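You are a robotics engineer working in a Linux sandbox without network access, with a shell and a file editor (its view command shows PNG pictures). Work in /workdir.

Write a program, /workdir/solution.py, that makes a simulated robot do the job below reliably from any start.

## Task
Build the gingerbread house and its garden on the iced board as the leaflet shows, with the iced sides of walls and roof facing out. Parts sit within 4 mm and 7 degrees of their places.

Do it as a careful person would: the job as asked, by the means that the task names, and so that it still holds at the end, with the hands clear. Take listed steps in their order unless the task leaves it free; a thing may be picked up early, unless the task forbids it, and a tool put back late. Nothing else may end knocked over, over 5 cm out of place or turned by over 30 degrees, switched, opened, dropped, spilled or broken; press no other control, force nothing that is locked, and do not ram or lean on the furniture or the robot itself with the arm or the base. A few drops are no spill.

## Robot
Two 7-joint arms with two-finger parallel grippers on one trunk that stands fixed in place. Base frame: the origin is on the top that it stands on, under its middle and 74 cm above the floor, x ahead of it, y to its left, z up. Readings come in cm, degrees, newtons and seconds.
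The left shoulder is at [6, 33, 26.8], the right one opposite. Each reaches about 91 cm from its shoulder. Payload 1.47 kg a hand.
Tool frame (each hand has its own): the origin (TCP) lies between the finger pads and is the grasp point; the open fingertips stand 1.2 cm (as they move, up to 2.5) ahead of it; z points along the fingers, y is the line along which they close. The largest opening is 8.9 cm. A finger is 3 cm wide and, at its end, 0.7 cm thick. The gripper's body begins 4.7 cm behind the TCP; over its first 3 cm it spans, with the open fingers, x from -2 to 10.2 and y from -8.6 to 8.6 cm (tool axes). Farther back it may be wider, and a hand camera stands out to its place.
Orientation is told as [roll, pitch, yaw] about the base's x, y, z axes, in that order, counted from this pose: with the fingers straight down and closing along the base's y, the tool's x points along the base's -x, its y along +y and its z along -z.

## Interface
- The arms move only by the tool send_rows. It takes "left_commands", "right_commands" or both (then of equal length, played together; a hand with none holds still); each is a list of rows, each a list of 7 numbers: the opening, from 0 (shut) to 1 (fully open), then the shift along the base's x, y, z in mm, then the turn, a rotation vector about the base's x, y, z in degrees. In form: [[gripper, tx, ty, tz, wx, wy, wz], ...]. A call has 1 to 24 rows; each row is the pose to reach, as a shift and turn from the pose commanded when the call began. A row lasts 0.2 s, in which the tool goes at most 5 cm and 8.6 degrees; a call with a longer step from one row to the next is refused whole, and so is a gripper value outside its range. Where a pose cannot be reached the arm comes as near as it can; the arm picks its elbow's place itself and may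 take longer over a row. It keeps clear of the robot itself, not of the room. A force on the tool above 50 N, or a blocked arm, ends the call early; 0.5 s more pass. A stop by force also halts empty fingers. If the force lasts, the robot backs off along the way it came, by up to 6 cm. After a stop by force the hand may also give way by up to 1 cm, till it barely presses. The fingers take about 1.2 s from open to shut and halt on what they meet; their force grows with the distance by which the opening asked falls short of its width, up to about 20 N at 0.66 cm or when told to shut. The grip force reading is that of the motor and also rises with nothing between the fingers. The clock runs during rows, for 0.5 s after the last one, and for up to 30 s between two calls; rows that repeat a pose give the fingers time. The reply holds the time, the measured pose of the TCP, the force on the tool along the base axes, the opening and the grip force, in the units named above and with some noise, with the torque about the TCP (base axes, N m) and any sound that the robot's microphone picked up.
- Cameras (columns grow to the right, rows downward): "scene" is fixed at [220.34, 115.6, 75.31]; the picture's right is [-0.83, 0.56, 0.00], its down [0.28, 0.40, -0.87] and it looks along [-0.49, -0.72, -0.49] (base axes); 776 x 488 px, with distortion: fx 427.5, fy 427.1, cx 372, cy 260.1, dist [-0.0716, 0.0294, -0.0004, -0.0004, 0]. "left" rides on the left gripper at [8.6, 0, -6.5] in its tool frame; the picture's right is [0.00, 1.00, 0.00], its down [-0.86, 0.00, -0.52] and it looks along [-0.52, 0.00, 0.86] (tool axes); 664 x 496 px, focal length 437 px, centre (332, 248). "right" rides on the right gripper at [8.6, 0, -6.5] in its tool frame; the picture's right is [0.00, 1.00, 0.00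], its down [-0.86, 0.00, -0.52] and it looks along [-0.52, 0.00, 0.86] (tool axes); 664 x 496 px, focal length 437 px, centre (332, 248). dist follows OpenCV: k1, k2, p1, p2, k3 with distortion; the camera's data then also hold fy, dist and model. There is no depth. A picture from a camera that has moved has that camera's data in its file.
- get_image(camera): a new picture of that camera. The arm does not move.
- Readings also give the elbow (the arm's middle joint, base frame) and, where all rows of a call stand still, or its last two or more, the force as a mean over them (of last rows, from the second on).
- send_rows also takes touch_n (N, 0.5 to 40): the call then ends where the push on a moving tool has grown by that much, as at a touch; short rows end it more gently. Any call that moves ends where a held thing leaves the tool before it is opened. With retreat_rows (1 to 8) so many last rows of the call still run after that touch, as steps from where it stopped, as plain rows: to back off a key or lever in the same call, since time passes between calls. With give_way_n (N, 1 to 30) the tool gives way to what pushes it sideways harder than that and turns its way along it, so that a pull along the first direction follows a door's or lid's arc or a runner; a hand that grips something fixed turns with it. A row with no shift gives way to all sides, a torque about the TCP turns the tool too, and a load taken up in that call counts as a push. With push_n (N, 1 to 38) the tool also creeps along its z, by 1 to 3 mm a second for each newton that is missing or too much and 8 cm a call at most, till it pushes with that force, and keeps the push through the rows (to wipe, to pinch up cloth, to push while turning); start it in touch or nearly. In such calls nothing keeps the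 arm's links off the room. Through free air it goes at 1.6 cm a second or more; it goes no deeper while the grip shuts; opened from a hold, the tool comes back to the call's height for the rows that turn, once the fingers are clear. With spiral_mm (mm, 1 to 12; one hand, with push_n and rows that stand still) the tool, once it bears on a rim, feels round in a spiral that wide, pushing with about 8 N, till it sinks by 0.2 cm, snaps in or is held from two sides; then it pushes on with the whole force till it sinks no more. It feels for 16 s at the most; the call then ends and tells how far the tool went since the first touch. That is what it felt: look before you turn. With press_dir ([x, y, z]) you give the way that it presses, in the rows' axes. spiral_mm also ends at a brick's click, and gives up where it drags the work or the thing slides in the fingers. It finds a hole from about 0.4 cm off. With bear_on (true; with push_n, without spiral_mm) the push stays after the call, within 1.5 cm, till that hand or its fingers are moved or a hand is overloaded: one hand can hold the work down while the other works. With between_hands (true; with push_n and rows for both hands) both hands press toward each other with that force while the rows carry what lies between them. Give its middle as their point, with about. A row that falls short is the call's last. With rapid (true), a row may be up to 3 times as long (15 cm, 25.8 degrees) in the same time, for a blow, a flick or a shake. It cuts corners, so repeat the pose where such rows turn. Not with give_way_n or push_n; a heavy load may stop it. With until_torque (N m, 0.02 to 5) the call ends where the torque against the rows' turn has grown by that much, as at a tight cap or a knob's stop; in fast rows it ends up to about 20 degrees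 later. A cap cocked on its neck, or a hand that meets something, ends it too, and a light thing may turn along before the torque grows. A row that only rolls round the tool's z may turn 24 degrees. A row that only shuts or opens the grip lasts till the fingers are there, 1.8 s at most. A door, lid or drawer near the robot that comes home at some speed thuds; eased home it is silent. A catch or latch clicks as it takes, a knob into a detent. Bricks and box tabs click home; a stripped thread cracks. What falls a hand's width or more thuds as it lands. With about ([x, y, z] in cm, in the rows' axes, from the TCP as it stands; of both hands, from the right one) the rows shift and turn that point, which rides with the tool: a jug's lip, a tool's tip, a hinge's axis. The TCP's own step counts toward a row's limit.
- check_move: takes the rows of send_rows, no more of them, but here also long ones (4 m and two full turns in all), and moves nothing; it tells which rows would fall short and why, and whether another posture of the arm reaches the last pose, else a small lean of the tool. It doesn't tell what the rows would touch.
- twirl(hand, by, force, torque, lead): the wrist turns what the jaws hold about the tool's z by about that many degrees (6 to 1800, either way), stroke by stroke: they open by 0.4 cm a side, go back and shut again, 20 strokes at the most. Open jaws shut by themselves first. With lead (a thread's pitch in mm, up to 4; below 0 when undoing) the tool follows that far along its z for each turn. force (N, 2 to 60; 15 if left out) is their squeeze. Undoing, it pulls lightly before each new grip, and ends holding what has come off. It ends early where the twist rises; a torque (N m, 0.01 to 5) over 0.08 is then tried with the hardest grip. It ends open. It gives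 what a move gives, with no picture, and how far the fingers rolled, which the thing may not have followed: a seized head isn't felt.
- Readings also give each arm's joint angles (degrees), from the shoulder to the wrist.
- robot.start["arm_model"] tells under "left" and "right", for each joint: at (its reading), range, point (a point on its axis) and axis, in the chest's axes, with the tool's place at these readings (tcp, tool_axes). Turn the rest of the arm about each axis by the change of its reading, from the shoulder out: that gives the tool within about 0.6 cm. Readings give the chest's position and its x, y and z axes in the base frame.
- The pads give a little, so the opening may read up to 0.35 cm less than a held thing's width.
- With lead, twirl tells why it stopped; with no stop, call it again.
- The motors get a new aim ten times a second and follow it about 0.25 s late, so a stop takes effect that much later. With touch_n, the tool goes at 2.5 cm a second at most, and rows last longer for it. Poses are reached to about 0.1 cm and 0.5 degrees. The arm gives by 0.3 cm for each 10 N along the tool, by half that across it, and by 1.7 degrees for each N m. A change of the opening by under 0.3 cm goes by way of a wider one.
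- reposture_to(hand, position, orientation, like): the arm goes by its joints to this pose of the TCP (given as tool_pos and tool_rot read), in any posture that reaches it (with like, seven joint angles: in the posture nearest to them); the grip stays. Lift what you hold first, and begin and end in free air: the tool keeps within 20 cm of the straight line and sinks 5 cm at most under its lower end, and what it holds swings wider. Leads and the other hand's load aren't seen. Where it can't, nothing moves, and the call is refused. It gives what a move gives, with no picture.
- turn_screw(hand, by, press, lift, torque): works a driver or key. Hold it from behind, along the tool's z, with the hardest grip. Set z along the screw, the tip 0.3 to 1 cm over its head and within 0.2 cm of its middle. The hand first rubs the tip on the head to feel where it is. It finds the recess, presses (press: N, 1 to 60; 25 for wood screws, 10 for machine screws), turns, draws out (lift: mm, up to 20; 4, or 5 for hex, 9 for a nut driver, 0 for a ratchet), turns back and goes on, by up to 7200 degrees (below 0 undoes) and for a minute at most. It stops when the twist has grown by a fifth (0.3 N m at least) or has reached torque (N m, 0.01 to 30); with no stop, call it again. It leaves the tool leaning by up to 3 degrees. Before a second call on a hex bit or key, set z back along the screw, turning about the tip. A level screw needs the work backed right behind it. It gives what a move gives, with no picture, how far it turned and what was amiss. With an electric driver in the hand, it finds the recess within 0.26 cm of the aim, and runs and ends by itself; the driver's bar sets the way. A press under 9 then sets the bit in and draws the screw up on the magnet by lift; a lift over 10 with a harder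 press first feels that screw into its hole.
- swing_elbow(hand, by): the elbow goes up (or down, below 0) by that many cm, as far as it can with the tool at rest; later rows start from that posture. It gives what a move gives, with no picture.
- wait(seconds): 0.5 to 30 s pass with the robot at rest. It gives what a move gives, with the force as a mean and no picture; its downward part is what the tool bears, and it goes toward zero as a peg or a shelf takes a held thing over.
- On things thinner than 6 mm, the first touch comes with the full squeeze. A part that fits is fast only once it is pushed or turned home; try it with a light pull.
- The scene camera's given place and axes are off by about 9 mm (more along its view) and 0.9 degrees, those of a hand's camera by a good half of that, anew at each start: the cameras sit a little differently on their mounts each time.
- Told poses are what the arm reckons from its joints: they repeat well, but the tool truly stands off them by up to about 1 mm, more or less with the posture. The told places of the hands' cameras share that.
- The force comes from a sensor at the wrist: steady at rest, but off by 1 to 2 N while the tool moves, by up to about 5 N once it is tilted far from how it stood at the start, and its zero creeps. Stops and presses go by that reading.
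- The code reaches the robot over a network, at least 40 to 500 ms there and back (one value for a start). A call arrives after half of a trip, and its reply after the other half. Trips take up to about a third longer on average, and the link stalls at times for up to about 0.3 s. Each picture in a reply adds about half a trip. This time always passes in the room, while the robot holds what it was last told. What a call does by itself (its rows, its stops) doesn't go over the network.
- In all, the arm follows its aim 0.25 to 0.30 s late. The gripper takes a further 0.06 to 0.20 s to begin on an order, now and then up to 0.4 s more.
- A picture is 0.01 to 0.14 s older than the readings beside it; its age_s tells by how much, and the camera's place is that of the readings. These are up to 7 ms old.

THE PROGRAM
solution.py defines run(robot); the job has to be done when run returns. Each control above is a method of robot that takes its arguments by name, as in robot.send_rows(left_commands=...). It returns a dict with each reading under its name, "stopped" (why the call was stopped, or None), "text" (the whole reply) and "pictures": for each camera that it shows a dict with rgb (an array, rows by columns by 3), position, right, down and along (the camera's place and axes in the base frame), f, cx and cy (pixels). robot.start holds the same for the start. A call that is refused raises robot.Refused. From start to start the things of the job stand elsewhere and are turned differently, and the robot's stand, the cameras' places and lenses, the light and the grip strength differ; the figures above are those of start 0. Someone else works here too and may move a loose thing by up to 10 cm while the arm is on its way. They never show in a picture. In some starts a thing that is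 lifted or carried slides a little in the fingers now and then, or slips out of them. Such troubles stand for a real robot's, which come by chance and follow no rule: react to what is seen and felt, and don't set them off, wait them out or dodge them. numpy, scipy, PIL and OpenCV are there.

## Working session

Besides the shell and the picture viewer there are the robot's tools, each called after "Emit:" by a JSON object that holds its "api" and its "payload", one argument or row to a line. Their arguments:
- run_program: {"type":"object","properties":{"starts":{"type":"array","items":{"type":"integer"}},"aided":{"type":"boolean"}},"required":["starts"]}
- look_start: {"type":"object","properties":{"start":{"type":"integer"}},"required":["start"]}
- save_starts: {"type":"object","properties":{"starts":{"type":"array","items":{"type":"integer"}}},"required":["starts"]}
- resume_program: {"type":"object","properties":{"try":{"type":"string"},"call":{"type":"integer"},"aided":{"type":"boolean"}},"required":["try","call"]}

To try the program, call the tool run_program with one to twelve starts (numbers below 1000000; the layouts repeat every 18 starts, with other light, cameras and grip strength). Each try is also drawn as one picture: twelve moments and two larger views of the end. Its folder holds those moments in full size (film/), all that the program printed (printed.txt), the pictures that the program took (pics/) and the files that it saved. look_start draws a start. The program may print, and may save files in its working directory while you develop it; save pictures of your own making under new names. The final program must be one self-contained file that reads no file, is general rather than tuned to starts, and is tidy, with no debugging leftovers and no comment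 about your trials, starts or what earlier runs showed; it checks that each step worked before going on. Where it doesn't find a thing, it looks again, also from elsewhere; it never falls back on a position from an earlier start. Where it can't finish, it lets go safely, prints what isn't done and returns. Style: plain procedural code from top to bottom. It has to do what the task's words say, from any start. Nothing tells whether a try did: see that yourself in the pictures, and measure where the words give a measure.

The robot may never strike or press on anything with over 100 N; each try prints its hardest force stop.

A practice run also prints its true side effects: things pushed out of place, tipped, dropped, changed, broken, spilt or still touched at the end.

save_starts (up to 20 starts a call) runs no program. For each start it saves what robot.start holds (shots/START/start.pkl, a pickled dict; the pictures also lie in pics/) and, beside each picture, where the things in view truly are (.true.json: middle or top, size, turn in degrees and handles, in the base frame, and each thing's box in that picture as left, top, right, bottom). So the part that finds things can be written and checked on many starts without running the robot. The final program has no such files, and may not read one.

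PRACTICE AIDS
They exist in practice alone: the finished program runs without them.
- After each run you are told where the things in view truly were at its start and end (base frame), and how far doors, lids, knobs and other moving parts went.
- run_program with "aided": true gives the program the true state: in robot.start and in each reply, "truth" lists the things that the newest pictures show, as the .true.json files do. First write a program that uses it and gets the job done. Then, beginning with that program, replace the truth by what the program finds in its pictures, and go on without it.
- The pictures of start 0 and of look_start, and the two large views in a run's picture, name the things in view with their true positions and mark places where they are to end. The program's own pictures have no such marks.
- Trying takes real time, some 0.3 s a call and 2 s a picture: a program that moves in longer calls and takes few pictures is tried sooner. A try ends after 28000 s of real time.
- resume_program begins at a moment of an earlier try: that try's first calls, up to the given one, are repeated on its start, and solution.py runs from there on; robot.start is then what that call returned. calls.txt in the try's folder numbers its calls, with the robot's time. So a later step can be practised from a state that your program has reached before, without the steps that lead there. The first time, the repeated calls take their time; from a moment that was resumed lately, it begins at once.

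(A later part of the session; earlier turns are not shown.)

```bash
cd /workdir && cat src/c_vision.py
```

```text
# ---------------------------------------------------------------- pictures

@lru_cache(maxsize=None)
def hand_shape(gap):
    return shape(dark=finger_pieces(gap) + HAND_BODY[:2])


def take_picture(job, arm):
    picture = job.robot.get_image(camera=arm.hand)["pictures"][arm.hand]
    told = told_camera(picture)
    hands = [SimpleNamespace(shape=hand_shape(round(one.gap, 1)), base=None, local=where(one)) for one in job.arms]
    view = SimpleNamespace(arm=arm, told=told, eye=told @ arm.mount_error, hands=hands,
                           rgb=np.asarray(picture["rgb"], np.uint8), focal=picture["f"],
                           centre=np.array([picture["cx"], picture["cy"]]) - 0.5)
    note_background(job, view)
    return view


def note_background(job, view):
    """Marks where a view shows known things, and where these are white or wooden."""
    view.covered, view.maps = silhouettes(view, job.things, 4), {}
    view.whites = silhouettes(view, [thing for thing in job.things if thing.kind in ("board", "leaflet")], 2)
    view.woods = silhouettes(view, [thing for thing in job.things if thing.kind in PACKED])


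def project(view, points, eye=None):
    """The pixels at which points of the base frame show."""
    eye = view.eye if eye is None else eye
    seen = (points - eye[:3, 3]) @ eye[:3, :3]
    return seen[..., :2] / np.maximum(seen[..., 2:], 0.5) * view.focal + view.centre


def on_plane(view, pixel, height):
    ray = view.eye[:3, :3] @ np.r_[(pixel - view.centre) / view.focal, 1]
    return view.eye[:3, 3] + ray * (height - view.eye[2, 3]) / min(ray[2], -0.05)


def sample(image, pixels):
    """The values of an image at a grid of pixels; zero outside."""
    return cv2.remap(image, np.asarray(pixels, np.float32), None, cv2.INTER_LINEAR)


def in_picture(view, pixels, margin=0):
    return ((pixels >= margin) & (pixels <= np.array(view.rgb.shape[1::-1]) - 1 - margin)).all(-1)


def blur(image, sigma):
    return cv2.GaussianBlur(image, (0, 0), sigma)


def morph(image, operation, size, outline=cv2.MORPH_RECT):
    return cv2.morphologyEx(image, operation, cv2.getStructuringElement(outline, (int(size) | 1,) * 2))


def bridged(image, length):
    """A map from 0 to 1 with the straight gaps up to a length filled."""
    image, half, results = morph(np.uint8(255 * image), cv2.MORPH_DILATE, 3), int(length / 2), []
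    for end in np.round(ring(half, count=24)[:12, :2]).astype(int):
        line = cv2.line(np.zeros((2 * half + 1,) * 2, np.uint8), (half + end).tolist(), (half - end).tolist(), 1)
        results.append(cv2.morphologyEx(image, cv2.MORPH_CLOSE, line | line[::-1, ::-1]))
    return np.max(results, 0) / 255


def ramp(values, zero, one):
    return np.clip((values - zero) / (one - zero), 0, 1)


def silhouettes(view, things, widened=0):
    """A mask of the pixels that the things cover."""
    mask = np.zeros(view.rgb.shape[:2], np.uint8)
    for thing in things:
        for piece in thing.shape.pieces:
            corners = carry(where(thing), piece.corners)
            if ((corners - view.eye[:3, 3]) @ view.eye[:3, 2]).min() > 1:
                cv2.fillConvexPoly(mask, cv2.convexHull(project(view, corners).round().astype(np.int32)), 1)
    return morph(mask, cv2.MORPH_DILATE, 2 * widened) > 0


def hidden(eye, points, things, margin=0.0):
    """Which points can't be seen from the eye because one of the things is in the way."""
    result = np.zeros(len(points), bool)
    for thing in things:
        to_thing = inverse(where(thing))
        starts, end = carry(to_thing, points), point_of(to_thing, eye[:3, 3])
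        for piece in thing.shape.pieces:
            outside = starts @ piece.planes[:, :3].T + piece.planes[:, 3] - margin
            rate = (end - starts) @ piece.planes[:, :3].T + 1e-9
            enters = np.where(rate < 0, -outside / rate, 0).max(1)
            leaves = np.where(rate > 0, -outside / rate, 1).min(1)
            result |= np.maximum(enters, 0.005) < leaves
    return result


def table_light(light, bare, size):
    """How light the bare table is round each pixel."""
    level = np.median(light[bare]) if bare.mean() > 0.01 else 5.1
    bare, window = np.float32(bare & (light > level - 0.25)), (int(size), int(size))
    return level + cv2.blur(np.minimum(light - level, 0.2) * bare, window) / (cv2.blur(bare, window) + 0.05)


def colour_map(view, colour):
    """For each pixel, from 0 to 1, how much it looks like one of the kit's colours."""
    if not view.maps:
        red, green, blue = np.moveaxis(np.log(blur(np.float32(view.rgb), 0.8) + 8), 2, 0)
        light = (red + green + blue) / 3
        grey = (np.abs(red - green) < 0.15) & (np.abs(green - blue) < 0.15) & (light > 4.6)
        cast = [np.median(tint[grey]) if grey.mean() > 0.03 else 0 for tint in (red - green, green - blue)]
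        reddish, yellowish = red - green - cast[0], green - blue - cast[1]
        plain, lit = ramp(np.hypot(reddish, yellowish), 0.35, 0.15), ramp(np.maximum(red, green), 3.4, 3.8)
        per_cm = view.focal * -min(view.eye[2, 2], -0.5) / max(view.eye[2, 3] - 2, 12)
        bright = ramp(light - table_light(light, grey & ~view.covered, 9 * per_cm), 0.08, 0.22) * plain
        bright[view.whites] *= 0.3
        doubtful = plain * np.where(view.whites | view.woods, 0.85, 0.4)
        stripes = ramp(reddish - 2 * np.abs(yellowish), 0.04, 0.16) * ramp(red, 4.6, 5.0)
        redder, yellower = (tint - morph(tint, cv2.MORPH_OPEN, 7) for tint in (reddish, yellowish))
        spiral = ramp(redder - 1.5 * yellower, 0.03, 0.09) * ramp(red, 4.4, 4.7) * (yellowish < 0.25)
        paper = morph(blue, cv2.MORPH_CLOSE, 5 * per_cm)
        hole = ramp(paper - blue, 0.3, 1.1)
        baked = ramp(reddish + 0.15 * (red - 5), 0.35, 0.47) * ramp(yellowish - 0.4 * reddish, 0.0, 0.15)
        maps = dict(
            brown=baked * ramp(reddish, 0.95, 0.75), orange=baked * ramp(red, 4.5, 4.8),
            white=np.maximum(bright, doubtful * ramp(light, 4.5, 4.8)),
            wood=ramp(np.abs(reddish) + np.abs(yellowish), 0.2, 0.55) * lit,
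            green=ramp(-reddish, 0.05, 0.35) * lit,
            red=ramp(reddish - 0.5 * np.abs(yellowish), 0.2, 0.4) * ramp(yellowish, -0.3, -0.1) * ramp(red, 3.9, 4.3),
            purple=ramp(-yellowish, 0.0, 0.4) * ramp(reddish, 0.1, 0.3) * lit,
            stripes=stripes, hole=hole, ink=hole * ramp(paper, 4.7, 5.1),
            candy=np.max([bright, morph(stripes, cv2.MORPH_CLOSE, 0.5 * per_cm),
                          bridged(spiral, 2.2 * per_cm) * np.maximum(doubtful, spiral)], 0))
        view.maps = {name: np.uint8(255 * image + 0.5) for name, image in maps.items()}
    return np.float32(view.maps[colour]) / 255


# ---------------------------------------------------------------- fitting shapes to pictures

def edges_near(view, points, normals, inside, reach):
    """Looks along each normal for the place where the map `inside` falls off.

    Gives a mask of the points for which there is one, and the pixels of the edges.
    """
    steps = np.arange(-reach - 3, reach + 3.01, 0.5)
    start, rows = project(view, points), np.arange(len(points))
    lines = start[:, None] + normals[:, None] * steps[:, None]
    values = cv2.blur(sample(inside, lines), (3, 1))
    fall = values[:, :-12] + values[:, 3:-9] - values[:, 9:-3] - values[:, 12:]
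    rough = np.argmax(fall * (1 - 0.5 * (steps[6:-6] / reach) ** 2), axis=1)
    shades = cv2.GaussianBlur(sample(np.float32(view.rgb), lines), (9, 1), 1.5)
    change = np.linalg.norm(np.gradient(shades, axis=1), axis=2)
    peak = rough + 2 + np.argmax(change[rows[:, None], rough[:, None] + np.arange(2, 11)], axis=1)
    before, at, after = (change[rows, peak + k] for k in (-1, 0, 1))
    fine = steps[peak] + np.clip(0.25 * (after - before) / np.maximum(2 * at - before - after, 1e-3), -0.5, 0.5)
    found = (fall[rows, rough] > 0.6) & in_picture(view, lines).all(1)
    return found, start + normals * fine[:, None]


def outline(view, form, frame, spacing):
    """Points of a shape on its outline in a view, with outward normals in the picture and colours."""
    points, normals, colours = [np.zeros((0, 3))], [np.zeros((0, 2))], []
    for piece in form.pieces:
        pixels = project(view, carry(frame, piece.corners))
        order = cv2.convexHull(pixels.astype(np.float32), returnPoints=False)[:, 0]
        order = np.r_[order, order[0]]
        sides = np.diff(pixels[order], axis=0)
        way = np.r_[0, np.cumsum(np.linalg.norm(sides, axis=1))]
        marks = np.arange(1, way[-1], max(spacing, way[-1] / 250))
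        points.append(np.transpose([np.interp(marks, way, column) for column in piece.corners[order].T]))
        normals.append(unit(sides[np.searchsorted(way, marks) - 1][:, ::-1] * (1, -1)))
        colours += [piece.colour] * len(marks)
    points, normals = np.vstack(points), np.vstack(normals)
    beside = carry(frame, points) + 0.1 * normals @ view.eye[:3, :2].T
    beyond = beside + 20 * unit(beside - view.eye[:3, 3])
    colours, free = np.array(colours), ~hidden(view.eye, beside, [SimpleNamespace(shape=form, base=None, local=frame)])
    for colour in set(colours):
        alike = SimpleNamespace(pieces=[piece for piece in form.pieces if piece.colour == colour])
        free &= (colours != colour) | ~hidden(view.eye, beyond, [SimpleNamespace(shape=alike, base=None, local=frame)])
    return points[free], normals[free], colours[free]


def rims(holes, slots=()):
    """Points on the rims of holes and slots, with their outward directions."""
    points, outward = [], []
    for x, y, diameter in holes:
        points += list(ring(diameter / 2, DECK, 16) + (x, y, 0))
        outward += list(ring(1, count=16))
    for (x, y, *size), (across, along), side in product(slots, ((X, Y), (Y, X)), (-1, 1)):
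        half = np.r_[size, 0] / 2
        for way in np.linspace(0.22 - half @ along, half @ along - 0.22, int(3 + 2 * half @ along)):
            points.append((x, y, DECK) + side * across * half + way * along)
            outward.append(side * across)
    return np.array(points), np.array(outward)


RIMS = {"board": (*rims(HOLES, SLOTS), "ink"), "garden rack": (*rims(CANE_HOLES["garden rack"]), "hole")}


def edges_of(view, thing, spacing):
    """The outline of a thing and the rims cut in it. The board's iced outline is too uneven to count."""
    frame = where(thing)
    edges = [] if thing.kind == "board" else [outline(view, thing.shape, frame, spacing)]
    if thing.kind in RIMS:
        points, outward, colour = RIMS[thing.kind]
        along = project(view, carry(frame, points + 0.01 * np.cross(outward, Z))) - project(view, carry(frame, points))
        edges.append((points, unit(along[:, ::-1] * (1, -1)), np.full(len(points), colour)))
    return map(np.concatenate, zip(*edges))


def lookalikes(job, thing):
    """The things against which a baked part has no outline, among them the insides of the board's slots."""
    baked = [one for one in job.things if one.shape.pieces[0].colour in ("brown", "orange")]
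    if all(one is not thing for one in baked):
        return []
    return [one for one in baked if one is not thing] + [SimpleNamespace(shape=CUTS, base=job.board, local=np.eye(4))]


def edge_marks(job, view, thing, reach):
    """The edges of a thing that a view shows near where its record has them.

    A close view counts as if it were taken from farther away, as the camera's place is not exact.
    """
    zoom = 1 if thing.kind in DECKS else np.clip(24 / np.linalg.norm(middle_of(thing) - view.eye[:3, 3]), 1, 2.5)
    points, normals, colours = edges_of(view, thing, 3.5 * zoom)
    placed, reach = carry(where(thing), points), round(reach * zoom)
    visible = in_picture(view, project(view, placed), reach + 3)
    column, row = (project(view, placed) + 3 * normals)[visible].round().astype(int).T
    white_on_white = (colours[visible] == "white") & view.whites[row, column]
    visible[visible] = ~(white_on_white | silhouettes(view, lookalikes(job, thing), 3)[row, column])
    visible[visible] = ~hidden(view.eye, placed[visible], things_but(job, thing), 0.12)
    visible[visible] = ~hidden(view.eye, placed[visible], view.hands, 0.12)
    found, pixels = np.zeros(len(points), bool), np.zeros((len(points), 2))
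    for colour in set(colours[visible]):
        these = visible & (colours == colour)
        found[these], pixels[these] = edges_near(view, placed[these], normals[these], colour_map(view, colour), reach)
    return SimpleNamespace(view=view, points=placed[found], pixels=pixels[found], normals=normals[found] / zoom,
                           sought=visible.sum())


def misses(marks, motion=np.eye(4), eye=None):
    """By how many pixels the model's edges, after a motion, lie outside the ones that were seen."""
    return ((project(marks.view, carry(motion, marks.points), eye) - marks.pixels) * marks.normals).sum(1)


def agreement(job, views, things, within=1.8):
    """How many of the edge points in sight lie where the records have them, out of how many, and their share."""
    seen = [edge_marks(job, view, thing, within + 1.2) for view in views for thing in things]
    count = sum((1 / (1 + (misses(marks) / within) ** 4)).sum() for marks in seen)
    sought = sum(marks.sought for marks in seen)
    return SimpleNamespace(count=count, sought=sought, share=count / max(sought, 15))


def fit(job, views, thing, leeway, reaches=(8, 5, 3), riders=(), axes=np.eye(3), pivot=None):
    """Moves the record of a thing onto its edges in the views, and tells how well they agree.

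    The leeway is how far it may be off along and about the given axes. Riders move with it.
    Each view may show it a little fatter or thinner than it is.
    """
    start, pivot = where(thing), thing.shape.middle if pivot is None else pivot

    def moved(x):
        change = x[:6] * leeway
        return nudged(start, np.r_[axes @ change[:3], axes @ change[3:]], pivot)

    def residuals(x, seen, undo):
        motion = moved(x) @ undo
        return np.concatenate([misses(marks, motion) + 0.4 * x[6 + k] for k, marks in seen])

    x = np.zeros(6 + len(views))
    for reach in reaches:
        seen = [(k, edge_marks(job, view, one, reach)) for k, view in enumerate(views) for one in (thing, *riders)]
        x = solve(residuals, x, reach / 4, seen, inverse(where(thing)))
        note_pose(thing, moved(x), thing.base)
    return agreement(job, views, (thing, *riders))


def solve(residuals, x, scale, *arguments):
    """Least squares that discounts outliers and holds each unknown to about one unit."""
    for _ in range(6):
        now = residuals(x, *arguments)
        slopes = np.transpose([(residuals(x + 1e-3 * step, *arguments) - now) / 1e-3 for step in np.eye(len(x))])
        weighted = slopes.T / (scale ** 2 + now ** 2)
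        x = x - np.linalg.solve(weighted @ slopes + np.eye(len(x)), weighted @ now + x)
    return x


def evidence(job, views, part):
    """For each view and colour of a part: from -1 to 1, how much each pixel speaks for the part being there."""
    maps = []
    for view in views:
        others = [thing for thing in things_but(job, part) if thing.kind not in DECKS]
        free = ~silhouettes(view, others + lookalikes(job, part) + view.hands, 3)
        for colour in sorted(set(part.shape.facets.colours)):
            filled = morph(colour_map(view, colour), cv2.MORPH_CLOSE, 5)
            maps.append((view, colour, np.float32((2 * filled - 1) * free)))
    return maps


def likeness(maps, form, frames):
    """For many poses of a shape: how much of its colours the views show where it would be."""
    facet, scores = form.facets, 0.0
    for view, colour, image in maps:
        these = facet.colours == colour
        points = carry(frames, facet.points[these])
        normals = facet.normals[these] @ np.swapaxes(frames[:, :3, :3], 1, 2)
        facing = np.maximum((unit(view.eye[:3, 3] - points) * normals).sum(2), 0)
        scores += (sample(image, project(view, points)) * facing).sum(1)
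    return 4 * scores / len(facet.points) / len(maps) * len(set(facet.colours))


def search(maps, form, guesses, leeway, axes=np.eye(3), keep=4):
    """The likeliest poses of a shape, best first, by refining the best guesses in ever smaller steps."""
    guesses, random, found = np.array(guesses), np.random.default_rng(0), []
    scores = np.concatenate([likeness(maps, form, some) for some in np.array_split(guesses, len(guesses) // 300 + 1)])
    for _ in range(min(keep, len(guesses))):
        best = guesses[np.argmax(scores)]
        scores[(guesses[:, :3, :3] * best[:3, :3]).sum((1, 2)) > 2.6] -= 1
        for scale in 0.8 ** np.arange(12):
            changes = random.normal(size=(50, 6)) * leeway * scale
            changes[0] = 0
            changes = np.c_[changes[:, :3] @ axes.T, changes[:, 3:] @ axes.T]
            tried = likeness(maps, form, nudged(best, changes, form.middle))
            best = nudged(best, changes[np.argsort(-tried)[:4]].mean(0), form.middle)
        found.append((likeness(maps, form, best[None])[0], best))
    return sorted(found, key=lambda entry: -entry[0])


def calibrate(job, arm, views):
    """Finds how a hand's camera really sits, from views of the board with the wrist turned."""
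    start_board, start_error = where(job.board), arm.mount_error

    def unpack(x):
        return (nudged(start_board, x[:6] * (1, 1, 0.01, 0.02, 0.02, 3)),
                start_error @ nudged(np.eye(4), x[6:12] * (0.5, 0.5, 0.5, 1, 1, 1)))

    def residuals(x, seen, undo):
        board, error = unpack(x)
        return np.concatenate([misses(marks, board @ back, marks.view.told @ error) + 0.3 * x[12]
                               for marks, back in zip(seen, undo)])

    seen, undo = [], []
    for view in views:
        job.board.local = locate([view], board_pattern(), start_board)[1]
        if fit(job, [view], job.board, (1, 1, 0.5, 1, 1, 3), (6, 4, 3)).share > 0.5:
            seen.append(edge_marks(job, view, job.board, 3))
            undo.append(inverse(job.board.local))
    job.board.local = start_board
    if len(seen) < 3:
        return False
    x = np.zeros(13)
    for scale in (10, 1):
        x = solve(residuals, x, scale, seen, undo)
    job.board.local, arm.mount_error = unpack(x)
    return np.median(np.abs(residuals(x, seen, undo))) < 0.7


# ---------------------------------------------------------------- finding the large things

PLAN_CORNER, PLAN_SIZE, PLAN_SCALE = np.array([-20, -100]), (120, 200), 2.5


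def plan_view(views, colour, height):
    """A colour's map as seen from straight above at a height: rows along x, columns along y."""
    cells = np.indices((np.array(PLAN_SIZE) * PLAN_SCALE).astype(int)).transpose(1, 2, 0) / PLAN_SCALE + PLAN_CORNER
    points = np.dstack([cells, np.full(cells.shape[:2], height)])
    total, weight = 0.0, 1e-3
    for view in views:
        pixels, free = project(view, points), np.float32(~silhouettes(view, view.hands, 25))
        total = total + sample(blur(colour_map(view, colour), 1.5) * free, pixels)
        weight = weight + sample(free, pixels)
    return total / weight


def locate(views, pattern, near=None):
    """The score and the pose on the table at which a pattern matches the views best.

    A pattern is a list of layers: a colour, a height, spots that have the colour, spots that don't.
    """
    plans = [blur(plan_view(views, colour, height), 0.8) for colour, height, _, _ in pattern]
    radius = int(max(np.linalg.norm(np.r_[have, lack], axis=1).max() for _, _, have, lack in pattern) * PLAN_SCALE) + 2
    yaws = np.arange(0, 360, 4) if near is None else angle_about(Z, X, near[:3, 0]) + np.arange(-4, 5, 2)
    best = (-np.inf, None)
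    for yaw in yaws:
        score = 0.0
        for plan, (_, _, have, lack) in zip(plans, pattern):
            kernel = np.zeros((2 * radius + 1,) * 2, np.float32)
            for spots, sign in ((have, 1), (lack, -1)):
                cells = np.round(spots @ spin(Z, yaw)[:2, :2].T * PLAN_SCALE).astype(int) + radius
                np.add.at(kernel, tuple(cells.T), sign / len(spots) / len(pattern))
            score = score + cv2.filter2D(plan, -1, kernel, borderType=cv2.BORDER_CONSTANT)
        if score.max() > best[0]:
            cell = np.array(np.unravel_index(score.argmax(), score.shape))
            best = (score.max(), shift(*(cell / PLAN_SCALE + PLAN_CORNER)) @ turn(Z, yaw))
    return best


def patch(x, y, width, depth, spacing=0.4):
    return np.array(list(product(np.linspace(x - width / 2, x + width / 2, int(width / spacing) + 2),
                                 np.linspace(y - depth / 2, y + depth / 2, int(depth / spacing) + 2))))


def surround(x, y, width, depth, by):
    spots = patch(0, 0, width + 2 * by, depth + 2 * by)
    return spots[(np.abs(spots) > (width / 2, depth / 2)).any(1)] + (x, y)


def board_pattern():
    cuts = SLOTS + [(x, y, 0.85 * diameter, 0.85 * diameter) for x, y, diameter in HOLES]
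    return [("ink", DECK, np.vstack([patch(x, y, w - 0.3, d - 0.3) for x, y, w, d in cuts]),
             np.vstack([surround(x, y, w + 1, d + 1, 1.2) for x, y, w, d in cuts]))]


def rack_pattern(kind):
    width, depth, _ = SHAPES[kind].high - SHAPES[kind].low
    packed = [(SHAPES[part], x, y) for part, x, y, _ in PACKED[kind]]
    layers = [("wood", DECK, surround(0, 0, width - 6, depth - 6, 2.7), surround(0, 0, width + 1, depth + 1, 1.5))]
    for colour in sorted({form.pieces[0].colour for form, _, _ in packed} & {"brown", "green", "purple"}):
        cuts = [(x, y, form.high[0], form.high[1]) for form, x, y in packed if form.pieces[0].colour == colour]
        layers.append((colour, 3.2, np.vstack([patch(*cut) for cut in cuts]), patch(0, 0, width, depth, 1.0)))
    return layers


def leaflet_pattern():
    """The title and the rows of drawings, by their height on the sheet, their middles and their width."""
    rows = [(4.5, (-16.2, -2.5, 11.9), 2.5), (13.5, (-16, 0, 8.2, 16.2), 2.0), (22, (-7.3, 0.3, 8, 16), 2.0),
            (28.4, (-14, -6, 2, 7), 6.0)]
    layers = []
    for height, middles, width in rows:
        _, y, z = point_of(LEAFLET_SHEET, (0, 0, height))
        blanks = (14, 17, 19) if height > 27 else (-10, 5.5, 18.5) if height < 9 else (-20.3, -12, -4, 4, 12)
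        layers.append(("ink", z, np.vstack([patch(x, y, width, 0.5) for x in middles]),
                       np.vstack([patch(x, y, 0.8, 1.0) for x in blanks])))
    return layers


PATTERNS = {"leaflet": (leaflet_pattern(), 0.3), "board": (board_pattern(), 0.2),
            "house rack": (rack_pattern("house rack"), 0.45), "garden rack": (rack_pattern("garden rack"), 0.5)}
```

```bash
cd /workdir && cat src/d_finding.py
```

```text
# ---------------------------------------------------------------- looking

SURVEY_SPOTS = [[(50, -42), (45, -10), (22, -8), (48, 15), (48, 46), (24, 52), (16, 12)],
                [(60, 55), (30, 32), (60, 20), (60, -15), (28, -28), (35, -55)]]
NOWHERE = shift(40, 30, -50)    # the record of a part that has not been found


def arms_by_nearness(job, spot):
    return sorted(job.arms, key=lambda arm: np.linalg.norm(arm.points[0, :2] - spot[:2]))


def look_at(job, arm, spot, distances, slants, worth=lambda eye: 0.0):
    """Takes a picture of a spot from a side that is worth it and easy to reach; None if there is none."""
    options = []
    for (rank, distance), slant, yaw in product(enumerate(distances), slants, range(0, 360, 20)):
        eye = turn(Z, yaw) @ turn(Y, 31 - slant) @ DOWN @ arm.mount
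        eye[:3, 3] = spot - distance * eye[:3, 2]
        cost = rank + abs(slant - slants[0]) / 12 - worth(eye)
        options += [(cost + abs(roll) / 40, eye @ turn(Z, roll) @ inverse(arm.mount))
                    for roll in ((0, 60, -60) if slant > 40 else (0,))]
    reachable = []
    for cost, tool in sorted(options, key=lambda option: option[0]):
        posture = best_posture(job, arm, tool, arm.posture) if len(reachable) < 12 else None
        if posture is not None and moving_clearance(job, arm, [posture]).min() > 1.6:
            effort = awkwardness(arm, posture)[0] / 2 + np.abs(posture - arm.posture).max() / 100
            reachable.append((cost + effort, posture))
    for _, posture in sorted(reachable, key=lambda option: option[0]):
        if travel(job, arm, posture):
            return take_picture(job, arm)
    return None


def look_alone(job, spot, *how):
    """The same with whichever arm can do it, while the other one keeps out of the way."""
    for arm in arms_by_nearness(job, spot):
        make_way_for(job, arm)
        view = look_at(job, arm, spot, *how)
        if view is not None:
            return view
    return None


def look_anew(job, views):
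    return [take_picture(job, view.arm) for view in views]


def look_round(job, spots, slants=(0, 15, 31)):
    views = [look_alone(job, np.r_[spot, 0], (52,), slants) for spot in spots]
    return [view for view in views if view is not None]


def share_in_sight(job, eye, part, hands=()):
    points = carry(where(part), part.shape.facets.points[::6])
    return 1 - hidden(eye, points, [*things_but(job, part), *hands]).mean()


def stands_in_deck(part):
    return getattr(part.base, "kind", None) in DECKS and part.local[2, 2] > 0.95 and part.local[2, 3] < DECK - 0.5


def in_slot(part):
    """Whether a flat part stands in a slot of a rack or of the board, which fixes its pose there."""
    return stands_in_deck(part) and part.shape.high[1] < 0.4


def fit_deck(job, views, deck, leeway=(0.3, 0.3, 0.08, 0.05, 0.05, 0.7), reaches=(8, 5, 3)):
    """Refines the record of the board or of a rack, and tells which share of its edges is in place."""
    riders = [part for part in things_on(job, deck) if in_slot(part) and deck.kind in PACKED]
    return fit(job, views, deck, leeway, reaches, riders).share


def align(job, view, deck):
    """Corrects where a view was taken from, so that it agrees with the record of the board or of a rack."""
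    known = deck.local
    fit_deck(job, [view], deck)
    view.eye, deck.local = known @ inverse(deck.local) @ view.eye, known


def note_large_things(job, views, kinds):
    """Records those of the large things that the views show. True if they show all."""
    for kind in kinds:
        pattern, least = PATTERNS[kind]
        score, frame = locate(views, pattern)
        if score > least and kind in job.large:
            job.large[kind].local = frame
        elif score > least:
            job.large[kind] = add_thing(job, kind, frame)
            if kind == "leaflet":
                add_thing(job, "room", np.eye(4), job.large[kind])
    for arm in job.arms if "leaflet" in job.large else []:
        arm.swing = free_swing(job, arm)
    return all(kind in job.large for kind in kinds)


def roll_and_look(job, arm, angles):
    return [take_picture(job, arm) for angle in angles if travel(job, arm, np.r_[arm.posture[:6], angle])]


def calibrate_over_board(job, arm, survey_views):
    make_way_for(job, arm)
    middle, views = middle_of(job.board) * (1, 1, 0), [view for view in survey_views if view.arm is arm]
    for drawn_in, height in product((0, 4, 8, 12), (19, 24)):
        spot = middle + height * Z + drawn_in * unit((arm.points[0] - middle) * (1, 1, 0))
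        postures = [best_posture(job, arm, pose(spot) @ turn(Z, yaw) @ DOWN) for yaw in range(0, 360, 90)]
        postures = sorted((q for q in postures if q is not None), key=lambda q: q[6])
        if postures and travel(job, arm, postures[0]):
            views += roll_and_look(job, arm, (-110, 0, 110))
            if calibrate(job, arm, views):
                return True
    return False


def survey(job):
    """Finds the leaflet, the board and the racks, and calibrates the cameras. Gives the views, or None."""
    views = []
    for arm in job.arms:
        glide(job, arm, shift(z=max(0, 35 - where(arm)[2, 3])) @ where(arm), step=4)
        eyes = {roll: tool_at(arm, np.r_[arm.posture[:6], roll]) @ arm.mount for roll in range(-160, 161, 20)}
        views += roll_and_look(job, arm, [max(eyes, key=lambda roll: point_of(inverse(eyes[roll]), 15 * X)[2])])
        glide(job, arm, shift(z=4) @ where(arm) @ turn(Y, -20))
        views.append(take_picture(job, arm))
    note_large_things(job, views, ["leaflet"])
    for spots in SURVEY_SPOTS:
        views += look_round(job, spots)
        if note_large_things(job, views, PATTERNS):
            break
    if not all(kind in job.large for kind in DECKS):
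        return None
    job.board = job.large["board"]
    if not all(calibrate_over_board(job, arm, views) for arm in job.arms):
        return None
    for view in views:
        view.eye = view.told @ view.arm.mount_error
    for kind, parts in PACKED.items():
        rack = job.large[kind]
        for part, *spot in parts:
            add_thing(job, part, pose(spot), rack)
        fit(job, views, rack, (1.5, 1.5, 0.02, 0.01, 0.01, 3), (14, 8, 5, 3), things_on(job, rack))
    add_thing(job, "clutter", where(job.large["house rack"]))
    for view in views:
        note_background(job, view)
    return views


# ---------------------------------------------------------------- finding loose parts

SIDES_UP = [np.eye(4), turn(X, 90), turn(X, -90), turn(Y, 90), turn(Y, -90), turn(X, 180)]


def ground(job, spot):
    """The height of the surface under a spot."""
    decks = [job.large[kind] for kind in DECKS]
    return DECK if clearance(np.array([[spot[0], spot[1], DECK / 2, 0]]), decks, table=False) < 0 else 0.0


def resting(form, spot, attitude, height):
    """The pose of a shape that rests in this attitude at a height, with its middle over a spot."""
    lowest = carry(attitude, form.corners)[:, 2].min()
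    return pose(np.r_[spot[:2] - point_of(attitude, form.middle)[:2], height - lowest]) @ attitude


def sightings(job, views, part):
    """Where the views show something like the part that nothing else accounts for: scores and poses."""
    form, found = part.shape, []
    colour = "stripes" if part.kind == "cane" else form.pieces[0].colour
    heights = [np.ptp(carry(side, form.corners)[:, 2]) for side in SIDES_UP]
    attitudes = [turn(Z, yaw) @ side for side, height in zip(SIDES_UP, heights) if height < 1.8 * min(heights)
                 for yaw in range(0, 360, 15)]
    offsets = pose(np.r_[[(0, 0, 0)], ring(1.3, count=6), ring(2.6, count=12)], np.tile(np.eye(3), (19, 1, 1)))
    for view in views:
        maps = evidence(job, [view], part)
        mask = np.uint8((colour_map(view, colour) > 0.6) & (morph(np.abs(maps[0][2]), cv2.MORPH_ERODE, 5) > 0))
        _, _, stats, middles = cv2.connectedComponentsWithStats(morph(mask, cv2.MORPH_CLOSE, 15))
        for blob in np.argsort(-stats[1:, cv2.CC_STAT_AREA])[:8] + 1:
            height = ground(job, on_plane(view, middles[blob], 2))
            spot = on_plane(view, middles[blob], 1 + height)
            if stats[blob, cv2.CC_STAT_AREA] >= 10 and -5 < spot[0] < 85 and abs(spot[1]) < 90:
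                level = np.array([resting(form, spot, attitude, height) for attitude in attitudes])
                guesses = (offsets[:, None] @ level).reshape(-1, 4, 4)
                found += search(maps, form, guesses, (0.6, 0.6, 0.2, 3, 3, 10), keep=2)[:1]
    return sorted((entry for entry in found if entry[0] > 0.25), key=lambda entry: -entry[0])


def pin_down(job, views, part):
    """Finds the full pose of a part in views from different sides, near its record. True if it is there."""
    if len(views) < 2:
        return False
    form, maps, rough = part.shape, evidence(job, views, part), middle_of(part)
    tumbles = np.c_[np.zeros((500, 3)), Rotation.random(500, random_state=0).as_rotvec(degrees=True)]
    starts = [where(part)]
    for view in views:
        for _, frame in sightings(job, [view], part):
            ray = point_of(frame, form.middle) - view.eye[:3, 3]
            if np.linalg.norm(point_of(frame, form.middle) - rough) < 4:
                at_depths = np.array([pose(ray * rise / ray[2]) @ frame for rise in np.arange(-2.4, 2.5, 0.3)])
                starts.append(at_depths[np.argmax(likeness(maps, form, at_depths))])
    tumbled = np.concatenate([nudged(start, tumbles, form.middle) for start in starts[:4]])
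    results = []
    for _, frame in (search(maps, form, starts, (0.3, 0.3, 0.3, 5, 5, 5), keep=2)
                     + search(maps, form, tumbled, (0.7, 0.7, 0.7, 15, 15, 15), keep=8)[:3]):
        note_pose(part, frame, part.base)
        agreeing = fit(job, views, part, (0.4, 0.4, 0.4, 8, 8, 8), (6, 4, 3, 3)).share
        results.append((agreeing * likeness(maps, form, where(part)[None])[0], where(part)))
    score, frame = max(results, key=lambda result: result[0])
    note_pose(part, frame, part.base)
    settle(job, views, part)
    return score > 0.3


def level_attitudes(part):
    """The attitudes near its record in which a part can rest on a level surface. A gumdrop's ends look much alike."""
    axes = where(part)[:3, :3]
    if "gumdrop" in part.kind:
        return [turn(Z, angle_about(Z, Y, axes[:, 2])) @ side for side in SIDES_UP[:3]]
    up = axes @ np.round(axes[2] * 0.6)
    if up[2] < 0.95:
        return []
    return [turn(unit(np.cross(up, Z)), np.degrees(np.arccos(min(up[2], 1)))) @ pose(axes=axes)]


def settle(job, views, part):
    """Makes the record of a part exactly level, unless the views agree clearly better with a tilt."""
    frame, middle, form, results = where(part), middle_of(part), part.shape, []
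    tilted = agreement(job, views, [part], 2.5)
    for attitude in level_attitudes(part):
        levels = [resting(form, middle, attitude, height) for height in (0, DECK)]
        note_pose(part, min(levels, key=lambda level: apart(frame, level, form.middle)[0]), part.base)
        fit(job, views, part, (0.3, 0.3, 0.01, 0.05, 0.05, 5), (6, 4, 3))
        results.append((agreement(job, views, [part], 1.2).share, where(part)))
    if results:
        note_pose(part, max(results, key=lambda result: result[0])[1], part.base)
        nearly = close_to(frame, where(part), 0.3, 5, form.middle) or frame[2, 2] < -0.9
        if not nearly and agreement(job, views, [part], 2.5).count < 0.88 * tilted.count:
            note_pose(part, frame, part.base)


def look_closely(job, thing, distances=(25, 33, 42)):
    """Views of a thing from two sides, as far as they can be had."""
    views = []

    def worth(eye):
        spread = min([np.linalg.norm(eye[:3, 2] - view.eye[:3, 2]) for view in views] + [0.7])
        return 8 * share_in_sight(job, eye, thing) + 12 * spread

    for _ in range(2):
        views += filter(None, [look_alone(job, middle_of(thing), distances, (25, 12, 38), worth)])
    return views


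def find(job, part, views):
    """Finds a loose part in the views or, failing that, by looking round again. True if it is found."""
    for spots in [[]] + SURVEY_SPOTS:
        views, tried = look_round(job, spots, (22, 10, 31)) if spots else views, []
        note_pose(part, NOWHERE, None)
        for _, frame in sightings(job, views, part):
            if len(tried) < 4 and not any(close_to(frame, other, 3, 180, part.shape.middle) for other in tried):
                tried.append(frame)
                note_pose(part, frame, None)
                if pin_down(job, look_closely(job, part), part):
                    return True
    note_pose(part, NOWHERE, None)
    return False


def find_deck_again(job, deck):
    """Looks for the board or a rack round about its record, in case it was moved."""
    views = look_round(job, [middle_of(deck)[:2] + (0, aside) for aside in (-7, 7)])
    if fit_deck(job, views, deck) < 0.4 and note_large_things(job, views, [deck.kind]):
        fit_deck(job, views, deck, (1.5, 1.5, 0.02, 0.01, 0.01, 3), (14, 8, 5, 3))


def find_again(job, part):
    """Looks for a part whose record is in doubt: where it was, then round about. True if it is found."""
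    if part.local is NOWHERE:
        return find(job, part, [])
    if getattr(part.base, "kind", None) in DECKS:
        find_deck_again(job, part.base)
    spot, views = middle_of(part), look_closely(job, part)
    if in_slot(part) and agreement(job, views, [part], 4).share > 0.5:
        return True
    note_pose(part, where(part), None)
    return pin_down(job, views, part) or find(job, part, look_round(job, [spot[:2]]))
```

```bash
cd /workdir && cat src/e_planning.py src/f_handling.py
```

```text
# ---------------------------------------------------------------- planning a move

def either_way(frame, ways=2):
    return [frame @ turn(Z, yaw) for yaw in range(0, 360, 360 // ways)]


def place(name, kind, poses, lift=1.2, let_go=None, base="board"):
    """The poses that are right at a place, and those in which a part may be let go. A stopover has no name."""
    return SimpleNamespace(name=name, kind=kind, poses=poses, let_go=let_go or poses, lift=lift, base=base)


def roof_place(name, side):
    """The roof's lower edge rests in the gables' hooks; the ridge stays raised where a finger needs room."""
    seated = shift(0, 3.6, 11.8) @ turn(Z, 90 * side) @ turn(X, PITCH - 90) @ shift(0, -0.35, -7.75)
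    raised_by = [seated @ shift(0, 0.35, 0.7 * np.sin(np.radians(angle))) @ turn(X, angle) @ shift(0, -0.35)
                 for angle in (1, 13)]
    return place(name, "roof", [seated], 1.2, raised_by)


def leaflet_steps():
    sides = (("left", -1), ("right", 1))
    return [
        place("gable with the window", "back gable", [shift(0, 7.75, SLOT_FLOOR) @ turn(Z, 180)]),
        *[place(f"{name} wall", "wall", [shift(4.65 * side, 3.6, SLOT_FLOOR) @ turn(Z, 90 * side)])
          for name, side in sides],
        place("gable with the doorway", "front gable", [shift(0, -0.55, SLOT_FLOOR)]),
        place("door", "door", either_way(shift(1.8, -2.7, SLOT_FLOOR) @ turn(Z, 90))),
        *[roof_place(f"{name} roof", side) for name, side in sides],
        place("chimney", "chimney", either_way(shift(0, 3.6, 11.58))),
        *[place(f"{name} tree foot", "tree foot", either_way(shift(9.5 * side, -4.4, SLOT_FLOOR)))
          for name, side in sides],
        *[place(f"{name} tree tip", "tree tip", either_way(shift(9.5 * side, -4.4, 1.85) @ turn(Z, 90)), 4.75)
          for name, side in sides],
        *[place(f"{name} candy cane", "cane", [shift(10.2 * side, 5.6, SLOT_FLOOR) @ turn(Z, 90 - 90 * side)])
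          for name, side in sides],
        *[place(f"gumdrop {k + 1}", colour + " gumdrop", either_way(shift(3.6 * k - 5.4, -7.7, SLOT_FLOOR), 6))
          for k, colour in enumerate(("orange", "purple", "purple", "orange"))],
    ]


def holds(closing, width, points, leans, depths, cost=0.0, ahead=-Z):
    """Ways to hold a part: the tool's pose in the part's frame, the width between the fingers and a cost.

    The fingers close along an axis, lean about it from pointing ahead, and reach past a point by a depth.
    Earlier entries of the lists are the better ones.
    """
    result = []
    for (a, point), (b, lean), (c, depth) in product(enumerate(points), enumerate(leans), enumerate(depths)):
        for angle, flip in product({lean, -lean}, (1, -1)):
            along = spin(closing, angle) @ ahead
            axes = np.transpose([np.cross(flip * closing, along), flip * closing, along])
            result.append(SimpleNamespace(tool=pose(point + (depth - fingertip(width)) * along, axes), width=width,
                                          cost=cost + 0.5 * (a + b + c)))
    return result


def cane_holds():
    """By the flat of the hook, across the shaft with the fingers' ends or corners, across the hook, or end to end."""
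    result = holds(Y, 0.96, [(0.7, 0, 7.0)], UPRIGHT, [1.6]) + holds(X, 2.98, [(1.03, 0, 6.2)], [90], [0.38], 1.0)
    for lean, heights, cost in ((90, (4.2, 3.2, 2.1, 1.0), 0), (75, (4.2, 3.2), 0.2), (60, (3.8, 2.6), 0.6),
                                (45, (3.2, 2.0), 1.0)):
        depth = (0.38 - 1.5 * np.cos(np.radians(lean))) / np.sin(np.radians(lean))
        result += holds(X, 0.96, [(0, 0, z) for z in heights], [lean], [depth], cost)
    for slant, width in ((12, 8.1), (3, 8.0), (21, 8.0)):
        across, _, along = spin(Y, slant).T
        result += holds(along, width, [(0.49, 0, 4.04) + x * across for x in (0, 0.7, -0.7)], [90], [0.38], 1.5, across)
    return result


def gumdrop_holds():
    """From straight above, or at a slant at which the fingers clear the ground whether it lies or stands."""
    slants = ((0, 2.0, 0.6, 0), (45, 0.9, -0.5, 2), (30, 0.1, -1.2, 2), (60, 1.46, -0.06, 2))
    return [hold for closing, (lean, height, depth, cost) in product(ring(1, count=12)[:6], slants)
            for hold in holds(closing, 1.8, [(0, 0, height)], [lean], [depth], cost)]


UPRIGHT = (0, 15, 30)
HOLDS = {
    "back gable": holds(Y, 0.7, [(0, 0, 10)], UPRIGHT, [2.0]),
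    "front gable": holds(Y, 0.7, [(0, 0, 10)], UPRIGHT, [2.0]),
    "wall": holds(Y, 0.7, [(0, 0, 5.2)], UPRIGHT, [1.8]),
    "roof": holds(Y, 0.7, [(0, 0, 7.0)], UPRIGHT, [2.0, 1.3]),
    "door": holds(Y, 0.7, [(x, 0, 4.2) for x in (0, 0.6, -0.6)], UPRIGHT, [1.1]),
    "tree foot": holds(Y, 0.6, [(0, 0, 4.0)], UPRIGHT, [1.5]),
    "tree tip": holds(Y, 0.6, [(2.05, 0, 3.2), (-2.05, 0, 3.2)], [0], [1.5]),
    "chimney": holds(Y, 2.56, [(0, 0, 3.2)], (0, 20, 40, 60, 80), [1.2, 0.5])
    + holds(X, 3.76, [(0, 0, 3.2)], (0, 20, 40, 60, 80), [1.2, 0.5], 0.3)
    + holds(X, 3.6, [(0, 0, 1.5)], (120, 135), [0.4, 0], 3),
    "cane": cane_holds(),
}
HOLDS["purple gumdrop"] = HOLDS["orange gumdrop"] = gumdrop_holds()


def backed_off(tool, distance):
    return tool @ shift(z=-distance)


def room_for_hand(job, part, tool, width):
    """How wide the fingers can open round a part, and the room that the hand has there, open or shut."""
    def room_at(gap, tools):
        balls = carry_balls(np.array(tools), hand_balls(round(gap, 1)))
        if (balls[:, 2] - balls[:, 3]).min() < 0.03:
            return -1.0
        return clearance(balls, things_but(job, part), table=False, enough=0.6)

    shut = room_at(width, [tool])
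    for extra in (1.4, 0.9, 0.5):
        gap = min(width + extra, FULL_GAP)
        room = min(shut, room_at(gap, [tool, backed_off(tool, 2.5)])) if shut > -0.2 else shut
        if room >= min(shut, 0.2):
            break
    return gap, room


def reach(job, arm, tools, near):
    """Postures in which an arm goes straight through the poses, or None."""
    postures = [best_posture(job, arm, tools[0], near, with_other=False)]
    for tool in tools[1:]:
        options = postures_for(arm, tool)
        if postures[-1] is None or not len(options):
            return None
        changes = np.abs(options - postures[-1]).max(1)
        postures.append(options[np.argmin(changes)])
        if changes.min() > 30 or arm_clearance(job, arm, postures[-1:], []) < 0.7:
            return None
    return postures


def hover_height(job, part, target, least):
    """How far above its target a part hangs clear of everything."""
    for height in np.arange(least + 1, 13):
        if clearance(part_balls(part, shift(z=height) @ target), things_but(job, part)) > 0.9:
            break
    return height


def ways_to_take(job, part):
    """The holds that a part offers where it is, each with the fingers' opening and the room round them."""
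    if in_hand(part):
        return [(SimpleNamespace(tool=inverse(part.local), width=part.base.held_width, cost=0.0), None, 0.6)]
    ways = [(hold, *room_for_hand(job, part, where(part) @ hold.tool, hold.width))
            for hold in HOLDS[part.kind] if (where(part) @ hold.tool)[2, 2] < -0.3]
    return [way for way in ways if way[2] > 0.03]


def plan_move(job, part, spot):
    """The best way for one hand to take a part and bring it to a place, or None."""
    base, options = where(job.large[spot.base]), []
    strays = [thing for thing in things_but(job, part) if thing.kind in HOLDS and not (thing.place and spot.name)]
    targets = [(frame, hover_height(job, part, base @ frame, spot.lift)) for frame in spot.let_go
               if clearance(part_balls(part, base @ frame), strays, table=False) > 0.2]
    for (hold, gap, room), (target, hover) in product(ways_to_take(job, part), targets):
        release, room_there = room_for_hand(job, part, base @ target @ hold.tool, hold.width)
        cost = (hold.cost + 2 * sum(hold is failed for failed in part.failed_holds) + 3 * (1.2 - room - room_there)
                + min(apart(target, one)[1] for one in spot.poses) / 5)
        if room_there > 0.03:
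            options.append(dict(cost=cost, hold=hold, gap=gap, release=release, target=target, hover=hover))
    best, arms = None, [part.base] if in_hand(part) else job.arms
    for option, arm in product(sorted(options, key=lambda option: option["cost"]), arms):
        if best is not None and option["cost"] + 1 > best.total:
            break
        taking, placing = where(part) @ option["hold"].tool, base @ option["target"] @ option["hold"].tool
        first = [arm.posture] * 2 if in_hand(part) else reach(job, arm, [backed_off(taking, 6), taking], arm.posture)
        last = first and reach(job, arm, [shift(z=option["hover"] + 3) @ placing, placing], first[0])
        if last:
            total = option["cost"] + awkwardness(arm, [first[1], last[1]]).sum() / 2
            if best is None or total < best.total:
                best = SimpleNamespace(**option, total=total, arm=arm, part=part, spot=spot, first=first, last=last)
    return best


def stands(part):
    """Places where a part can stand upright for a new grip."""
    if part.kind == "cane":
        return [place(None, part.kind, either_way(shift(x, y, SLOT_FLOOR), 12), base=deck)
                for deck, holes in CANE_HOLES.items() for x, y, _ in holes]
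    slots = [(rack, spot) for rack, parts in PACKED.items() for kind, *spot in parts if kind == part.kind]
    return [place(None, part.kind, either_way(pose(spot), 8 if spot[2] == DECK else 2), DECK - spot[2], base=rack)
            for rack, spot in slots or FREE_SPOTS]


def lay_bys(part):
    """Places on the racks where a part can lie for a new grip."""
    lying = [shift(z=part.shape.high[1]) @ turn(X, side) @ pose(-part.shape.middle) for side in (90, -90)]
    return [place(None, part.kind, [way @ side for way in either_way(pose(spot), 8) for side in lying], 0, base=rack)
            for rack, spot in FREE_SPOTS]


def resting_places(part):
    return lay_bys(part) if part.kind == "cane" else stands(part)


def first_move(job, part, spots):
    return next(filter(None, (plan_move(job, part, spot) for spot in spots)), None)


def leading_to(job, part, spots, goals):
    """The places, cut down to those poses from which the part can go on to one of the goals."""
    for spot in spots:
        known, poses = (part.base, part.local), []
        for frame in spot.poses:
            part.base, part.local = job.large[spot.base], frame
            poses += [frame] * bool(first_move(job, part, goals))
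        part.base, part.local = known
        if poses:
            yield place(spot.name, spot.kind, poses, spot.lift, base=spot.base)


def plan_way(job, part, goals):
    """The first move of a way to one of the goals, with up to two changes of grip; None if there is none."""
    move = first_move(job, part, goals)
    if move is None:
        upright = list(leading_to(job, part, stands(part), goals))
        move = first_move(job, part, upright) or first_move(job, part, leading_to(job, part, lay_bys(part), upright))
    return move
# ---------------------------------------------------------------- taking a part

def steady_squeeze(job, arm):
    readings = [arm.squeeze]
    for _ in range(2):
        pause(job)
        readings.append(arm.squeeze)
    return np.mean(readings)


def holding(job, arm):
    return arm.gap > arm.held_width - 0.35 and (arm.squeeze > 1.0 or steady_squeeze(job, arm) > 0.5)


def closings(kind, width):
    """For each go at gripping: how far the opening asked falls short of the part, and what squeeze is enough."""
    feelers = [(-0.16, np.inf), (-0.08, np.inf)]
    if kind == "cane":
        return [(0.45, 3.0)] * 2
    if width < 0.65:
        return feelers + list(zip(np.linspace(0.01, 0.025, 36), np.linspace(1.9, 0.3, 36).clip(1.1)))
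    if width < 1.3:
        return feelers + list(zip(np.linspace(0.06, 0.09, 10), np.linspace(2.2, 1.3, 10)))
    return [(0.18, 2.5), (0.22, 2.5), (0.26, 1.5)]


def grip(job, move):
    """Closes the fingers just enough to hold a part. True if they hold it.

    Where one finger meets a thin part well before the other, the gripper may give its full squeeze,
    which breaks a cookie. So it closes in several goes, and gives way to each push from the side.
    """
    arm, part, hold = move.arm, move.part, move.hold
    tool, centred = where(part) @ hold.tool, not in_slot(part)
    most = np.inf if part.kind == "cane" else 10
    for k, (short_by, enough) in enumerate(closings(part.kind, hold.width)):
        if not centred:
            line_up(job, arm, tool, point_of(inverse(hold.tool), 1.5 * Z), [tool[:3, 1]])
            pause(job)
        untouched = arm.force
        set_gap(job, arm, hold.width - short_by)
        push = (arm.force - untouched) @ tool[:3, 1]
        centred = abs(push) < 0.9 or not in_slot(part)
        if not centred:
            tool = tool @ shift(y=0.05 * np.sign(push))
        elif enough - 0.6 < arm.squeeze < most and enough < steady_squeeze(job, arm) < most:
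            return abs(arm.gap - hold.width) < 0.3
        set_gap(job, arm, max(move.gap - 0.07 * (k % 5), hold.width + 0.5))
    return False


def still_there(job, view, part):
    """Refines the record of a part from a view just above it. False if it is no longer there."""
    if part.base is not None:
        fit_deck(job, [view], part.base)
    if in_slot(part):
        seen = agreement(job, [view], [part], 4)
        return seen.share > 0.4 or seen.sought < 15
    before = where(part)
    if part.kind == "cane" and before[2, 2] > 0.95:
        seen = fit(job, [view], part, (0.03, 0.03, 0.01, 3, 3, 6), (12, 8, 5, 3), pivot=Z)
    else:
        seen = fit(job, [view], part, (0.3, 0.3, 0.005, 0.02, 0.02, 5 * ("gumdrop" not in part.kind)), (10, 6, 4, 3))
    return seen.share > 0.45 and close_to(before, where(part), 0.6, 12, part.shape.middle)


def reach_round(job, move):
    """Brings the open fingers down round a part, looking on the way that it is still there."""
    arm, part, hold = move.arm, move.part, move.hold
    glide(job, arm, backed_off(where(part) @ hold.tool, 6), gap=move.gap + 2, rest=1)
    if not still_there(job, take_picture(job, arm), part):
        return False
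    tool = where(part) @ hold.tool
    glide(job, arm, backed_off(tool, 5), gap=move.gap, rest=1)
    if glide(job, arm, backed_off(tool, 0.6), step=0.35, touch_n=4):
        glide(job, arm, tool, step=0.12, touch_n=3)
    if not close_to(where(arm), tool, 0.25, 2):
        return False
    if stands_in_deck(part):
        return True
    seen = agreement(job, [take_picture(job, arm)], [part], 4)
    return seen.share > 0.18 or seen.sought < 15


def take(job, move):
    """Picks up a part and lifts it clear. True if the hand then holds it."""
    arm, part, hold = move.arm, move.part, move.hold
    make_way_for(job, arm, move.first + move.last)
    if not travel(job, arm, move.first[0]):
        return False
    if not (reach_round(job, move) and grip(job, move)):
        set_gap(job, arm, max(arm.asked_gap, move.gap))
        glide(job, arm, tool_at(arm, move.first[0]))
        part.lost = True
        return False
    planned, pads = inverse(hold.tool), hold.tool[:3, 3]
    way_out = where(part)[:3, 2] if where(part)[2, 2] > 0.95 else Z
    offset = difference(planned, inverse(where(arm)) @ where(part), pads)
    part.base, part.local, part.place = arm, nudged(planned, offset * (1, 0, 1, 0, 1, 0), pads), None
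    arm.held_width = hold.width
    glide(job, arm, *(pose(height * way_out) @ where(arm) for height in (0.7, 1.5, 6)), step=1.2)
    return True


# ---------------------------------------------------------------- placing a part

def watch(job, move):
    """Brings the other hand's camera to where it sees the held part from its flat side."""
    arm, part = move.arm, move.part
    hand = SimpleNamespace(shape=hand_shape(round(arm.gap, 1)), base=arm, local=np.eye(4))

    def worth(eye):
        facing = abs(eye[:3, 2] @ where(arm)[:3, 1])
        return 16 * min(share_in_sight(job, eye, part, [hand]), 0.3) + 12 * min(facing, 0.8)

    arm.bound_for = move.last
    view = look_at(job, other_arm(job, arm), middle_of(part) - 3 * Z, (29, 23, 38, 48), (55, 45, 65), worth)
    arm.bound_for = []
    return view


def measure_hold(job, views, part):
    """Finds how a part sits in the fingers. It is taken to have slid only where that fits clearly better."""
    axes, known, pads = where(part.base)[:3, :3], where(part), point_of(inverse(part.local), Z)
    plain = fit(job, views, part, (0.12, 0.04 * (part.kind == "cane"), 0.05, 0, 0.7, 0), (6, 4, 3), axes=axes)
    best, least, leeway = part.local, plain.count + 6, np.array([0.4, 0, 0.4, 0, 6, 0])
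    for start in (known, search(evidence(job, views, part), part.shape, [known], 2 * leeway, axes)[0][1]):
        note_pose(part, start, part.base)
        result = fit(job, views, part, leeway * (0.4, 0, 0.4, 0, 1, 0), (10, 6, 4, 3), axes=axes, pivot=pads)
        if result.count > least and result.share > max(plain.share + 0.1, 0.5):
            best, least = part.local, result.count + 3
    part.local = best


def aim(job, move, views):
    """Measures the place and how the part sits in the fingers. Gives the tool's pose at the place."""
    base = job.large[move.spot.base]
    fit_deck(job, views[:1], base)
    for view in views[1:]:
        align(job, view, base)
    measure_hold(job, views, move.part)
    return where(base) @ move.target @ inverse(move.part.local)


def next_try(tool, held, missed):
    """Where the place most likely is, given the measured pose of the tool and those at which the part met the rim."""
    offsets = np.array(list(product(np.linspace(-0.3, 0.3, 31), repeat=2)))
    chance = (1 + (offsets ** 2).sum(1) / 0.11 ** 2) ** -2
    for miss in missed:
        chance *= 1 - 0.8 * np.exp(-((offsets - difference(tool, miss, held[:3, 3])[:2]) ** 2).sum(1) / 0.055 ** 2)
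    return shift(*offsets[np.argmax(chance)]) @ tool


def push_home(job, move, tool):
    """Lowers the part into its place until it bears. True if the hand got down, False if it met the rim."""
    arm, lift = move.arm, move.spot.lift
    glide(job, arm, shift(z=move.hover) @ tool)
    if not glide(job, arm, shift(z=lift + 0.5) @ tool, step=0.4, touch_n=3):
        return False
    line_up(job, arm, shift(z=lift + 0.25) @ tool, move.part.local[:3, 3], [X, Y])
    for force in (1.2, 2.0, 3.0):
        glide(job, arm, at_height(where(arm), tool[2, 3] - 0.15), step=0.1, touch_n=force)
        if not 0.2 < where(arm)[2, 3] - tool[2, 3] < lift - 0.35:
            break
    return where(arm)[2, 3] - tool[2, 3] < 0.3


def insert(job, move, views):
    """Fits the held part into its place, measuring anew from above after each miss. True once it is in."""
    arm, part, above, doubted, missed = move.arm, move.part, where(move.arm), None, []
    for _ in range(22):
        tool, held = aim(job, move, views), part.local
        if room_for_hand(job, part, tool, move.hold.width)[1] < -0.15:
            return False
        if not push_home(job, move, next_try(tool, held, missed)):
            missed.append(where(arm))
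        elif holding(job, arm):
            seen = aim(job, move, look_anew(job, views)) if doubted is None else doubted
            part.local, doubted = held, tool
            if close_to(seen @ held, tool @ held, 0.35, 5, part.shape.middle):
                return True
        glide(job, arm, at_height(where(arm), tool[2, 3] + move.hover), above, step=1.2)
        if not holding(job, arm):
            return False
        views = look_anew(job, views)
    return False


def put(job, move):
    """Carries the held part to its place, fits it and lets go. True if it went home."""
    arm, part, home = move.arm, move.part, False
    if holding(job, arm) and travel(job, arm, move.last[0]) and holding(job, arm):
        views = [view for view in (watch(job, move), take_picture(job, arm))[::-1] if view is not None]
        home = insert(job, move, views)
    if home:
        set_gap(job, arm, move.release)
        part.base = job.large[move.spot.base]
        part.local = min(move.spot.poses, key=lambda frame: sum(apart(frame, move.target)))
        glide(job, arm, backed_off(where(arm), 2.5), step=0.3)
        glide(job, arm, backed_off(where(arm), 5))
        move.views = look_anew(job, views)
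    elif not holding(job, arm):
        note_pose(part, resting(part.shape, middle_of(part), turn(X, 90), 0), None)
        part.lost = True
    make_way_for(job, arm)
    return home
```

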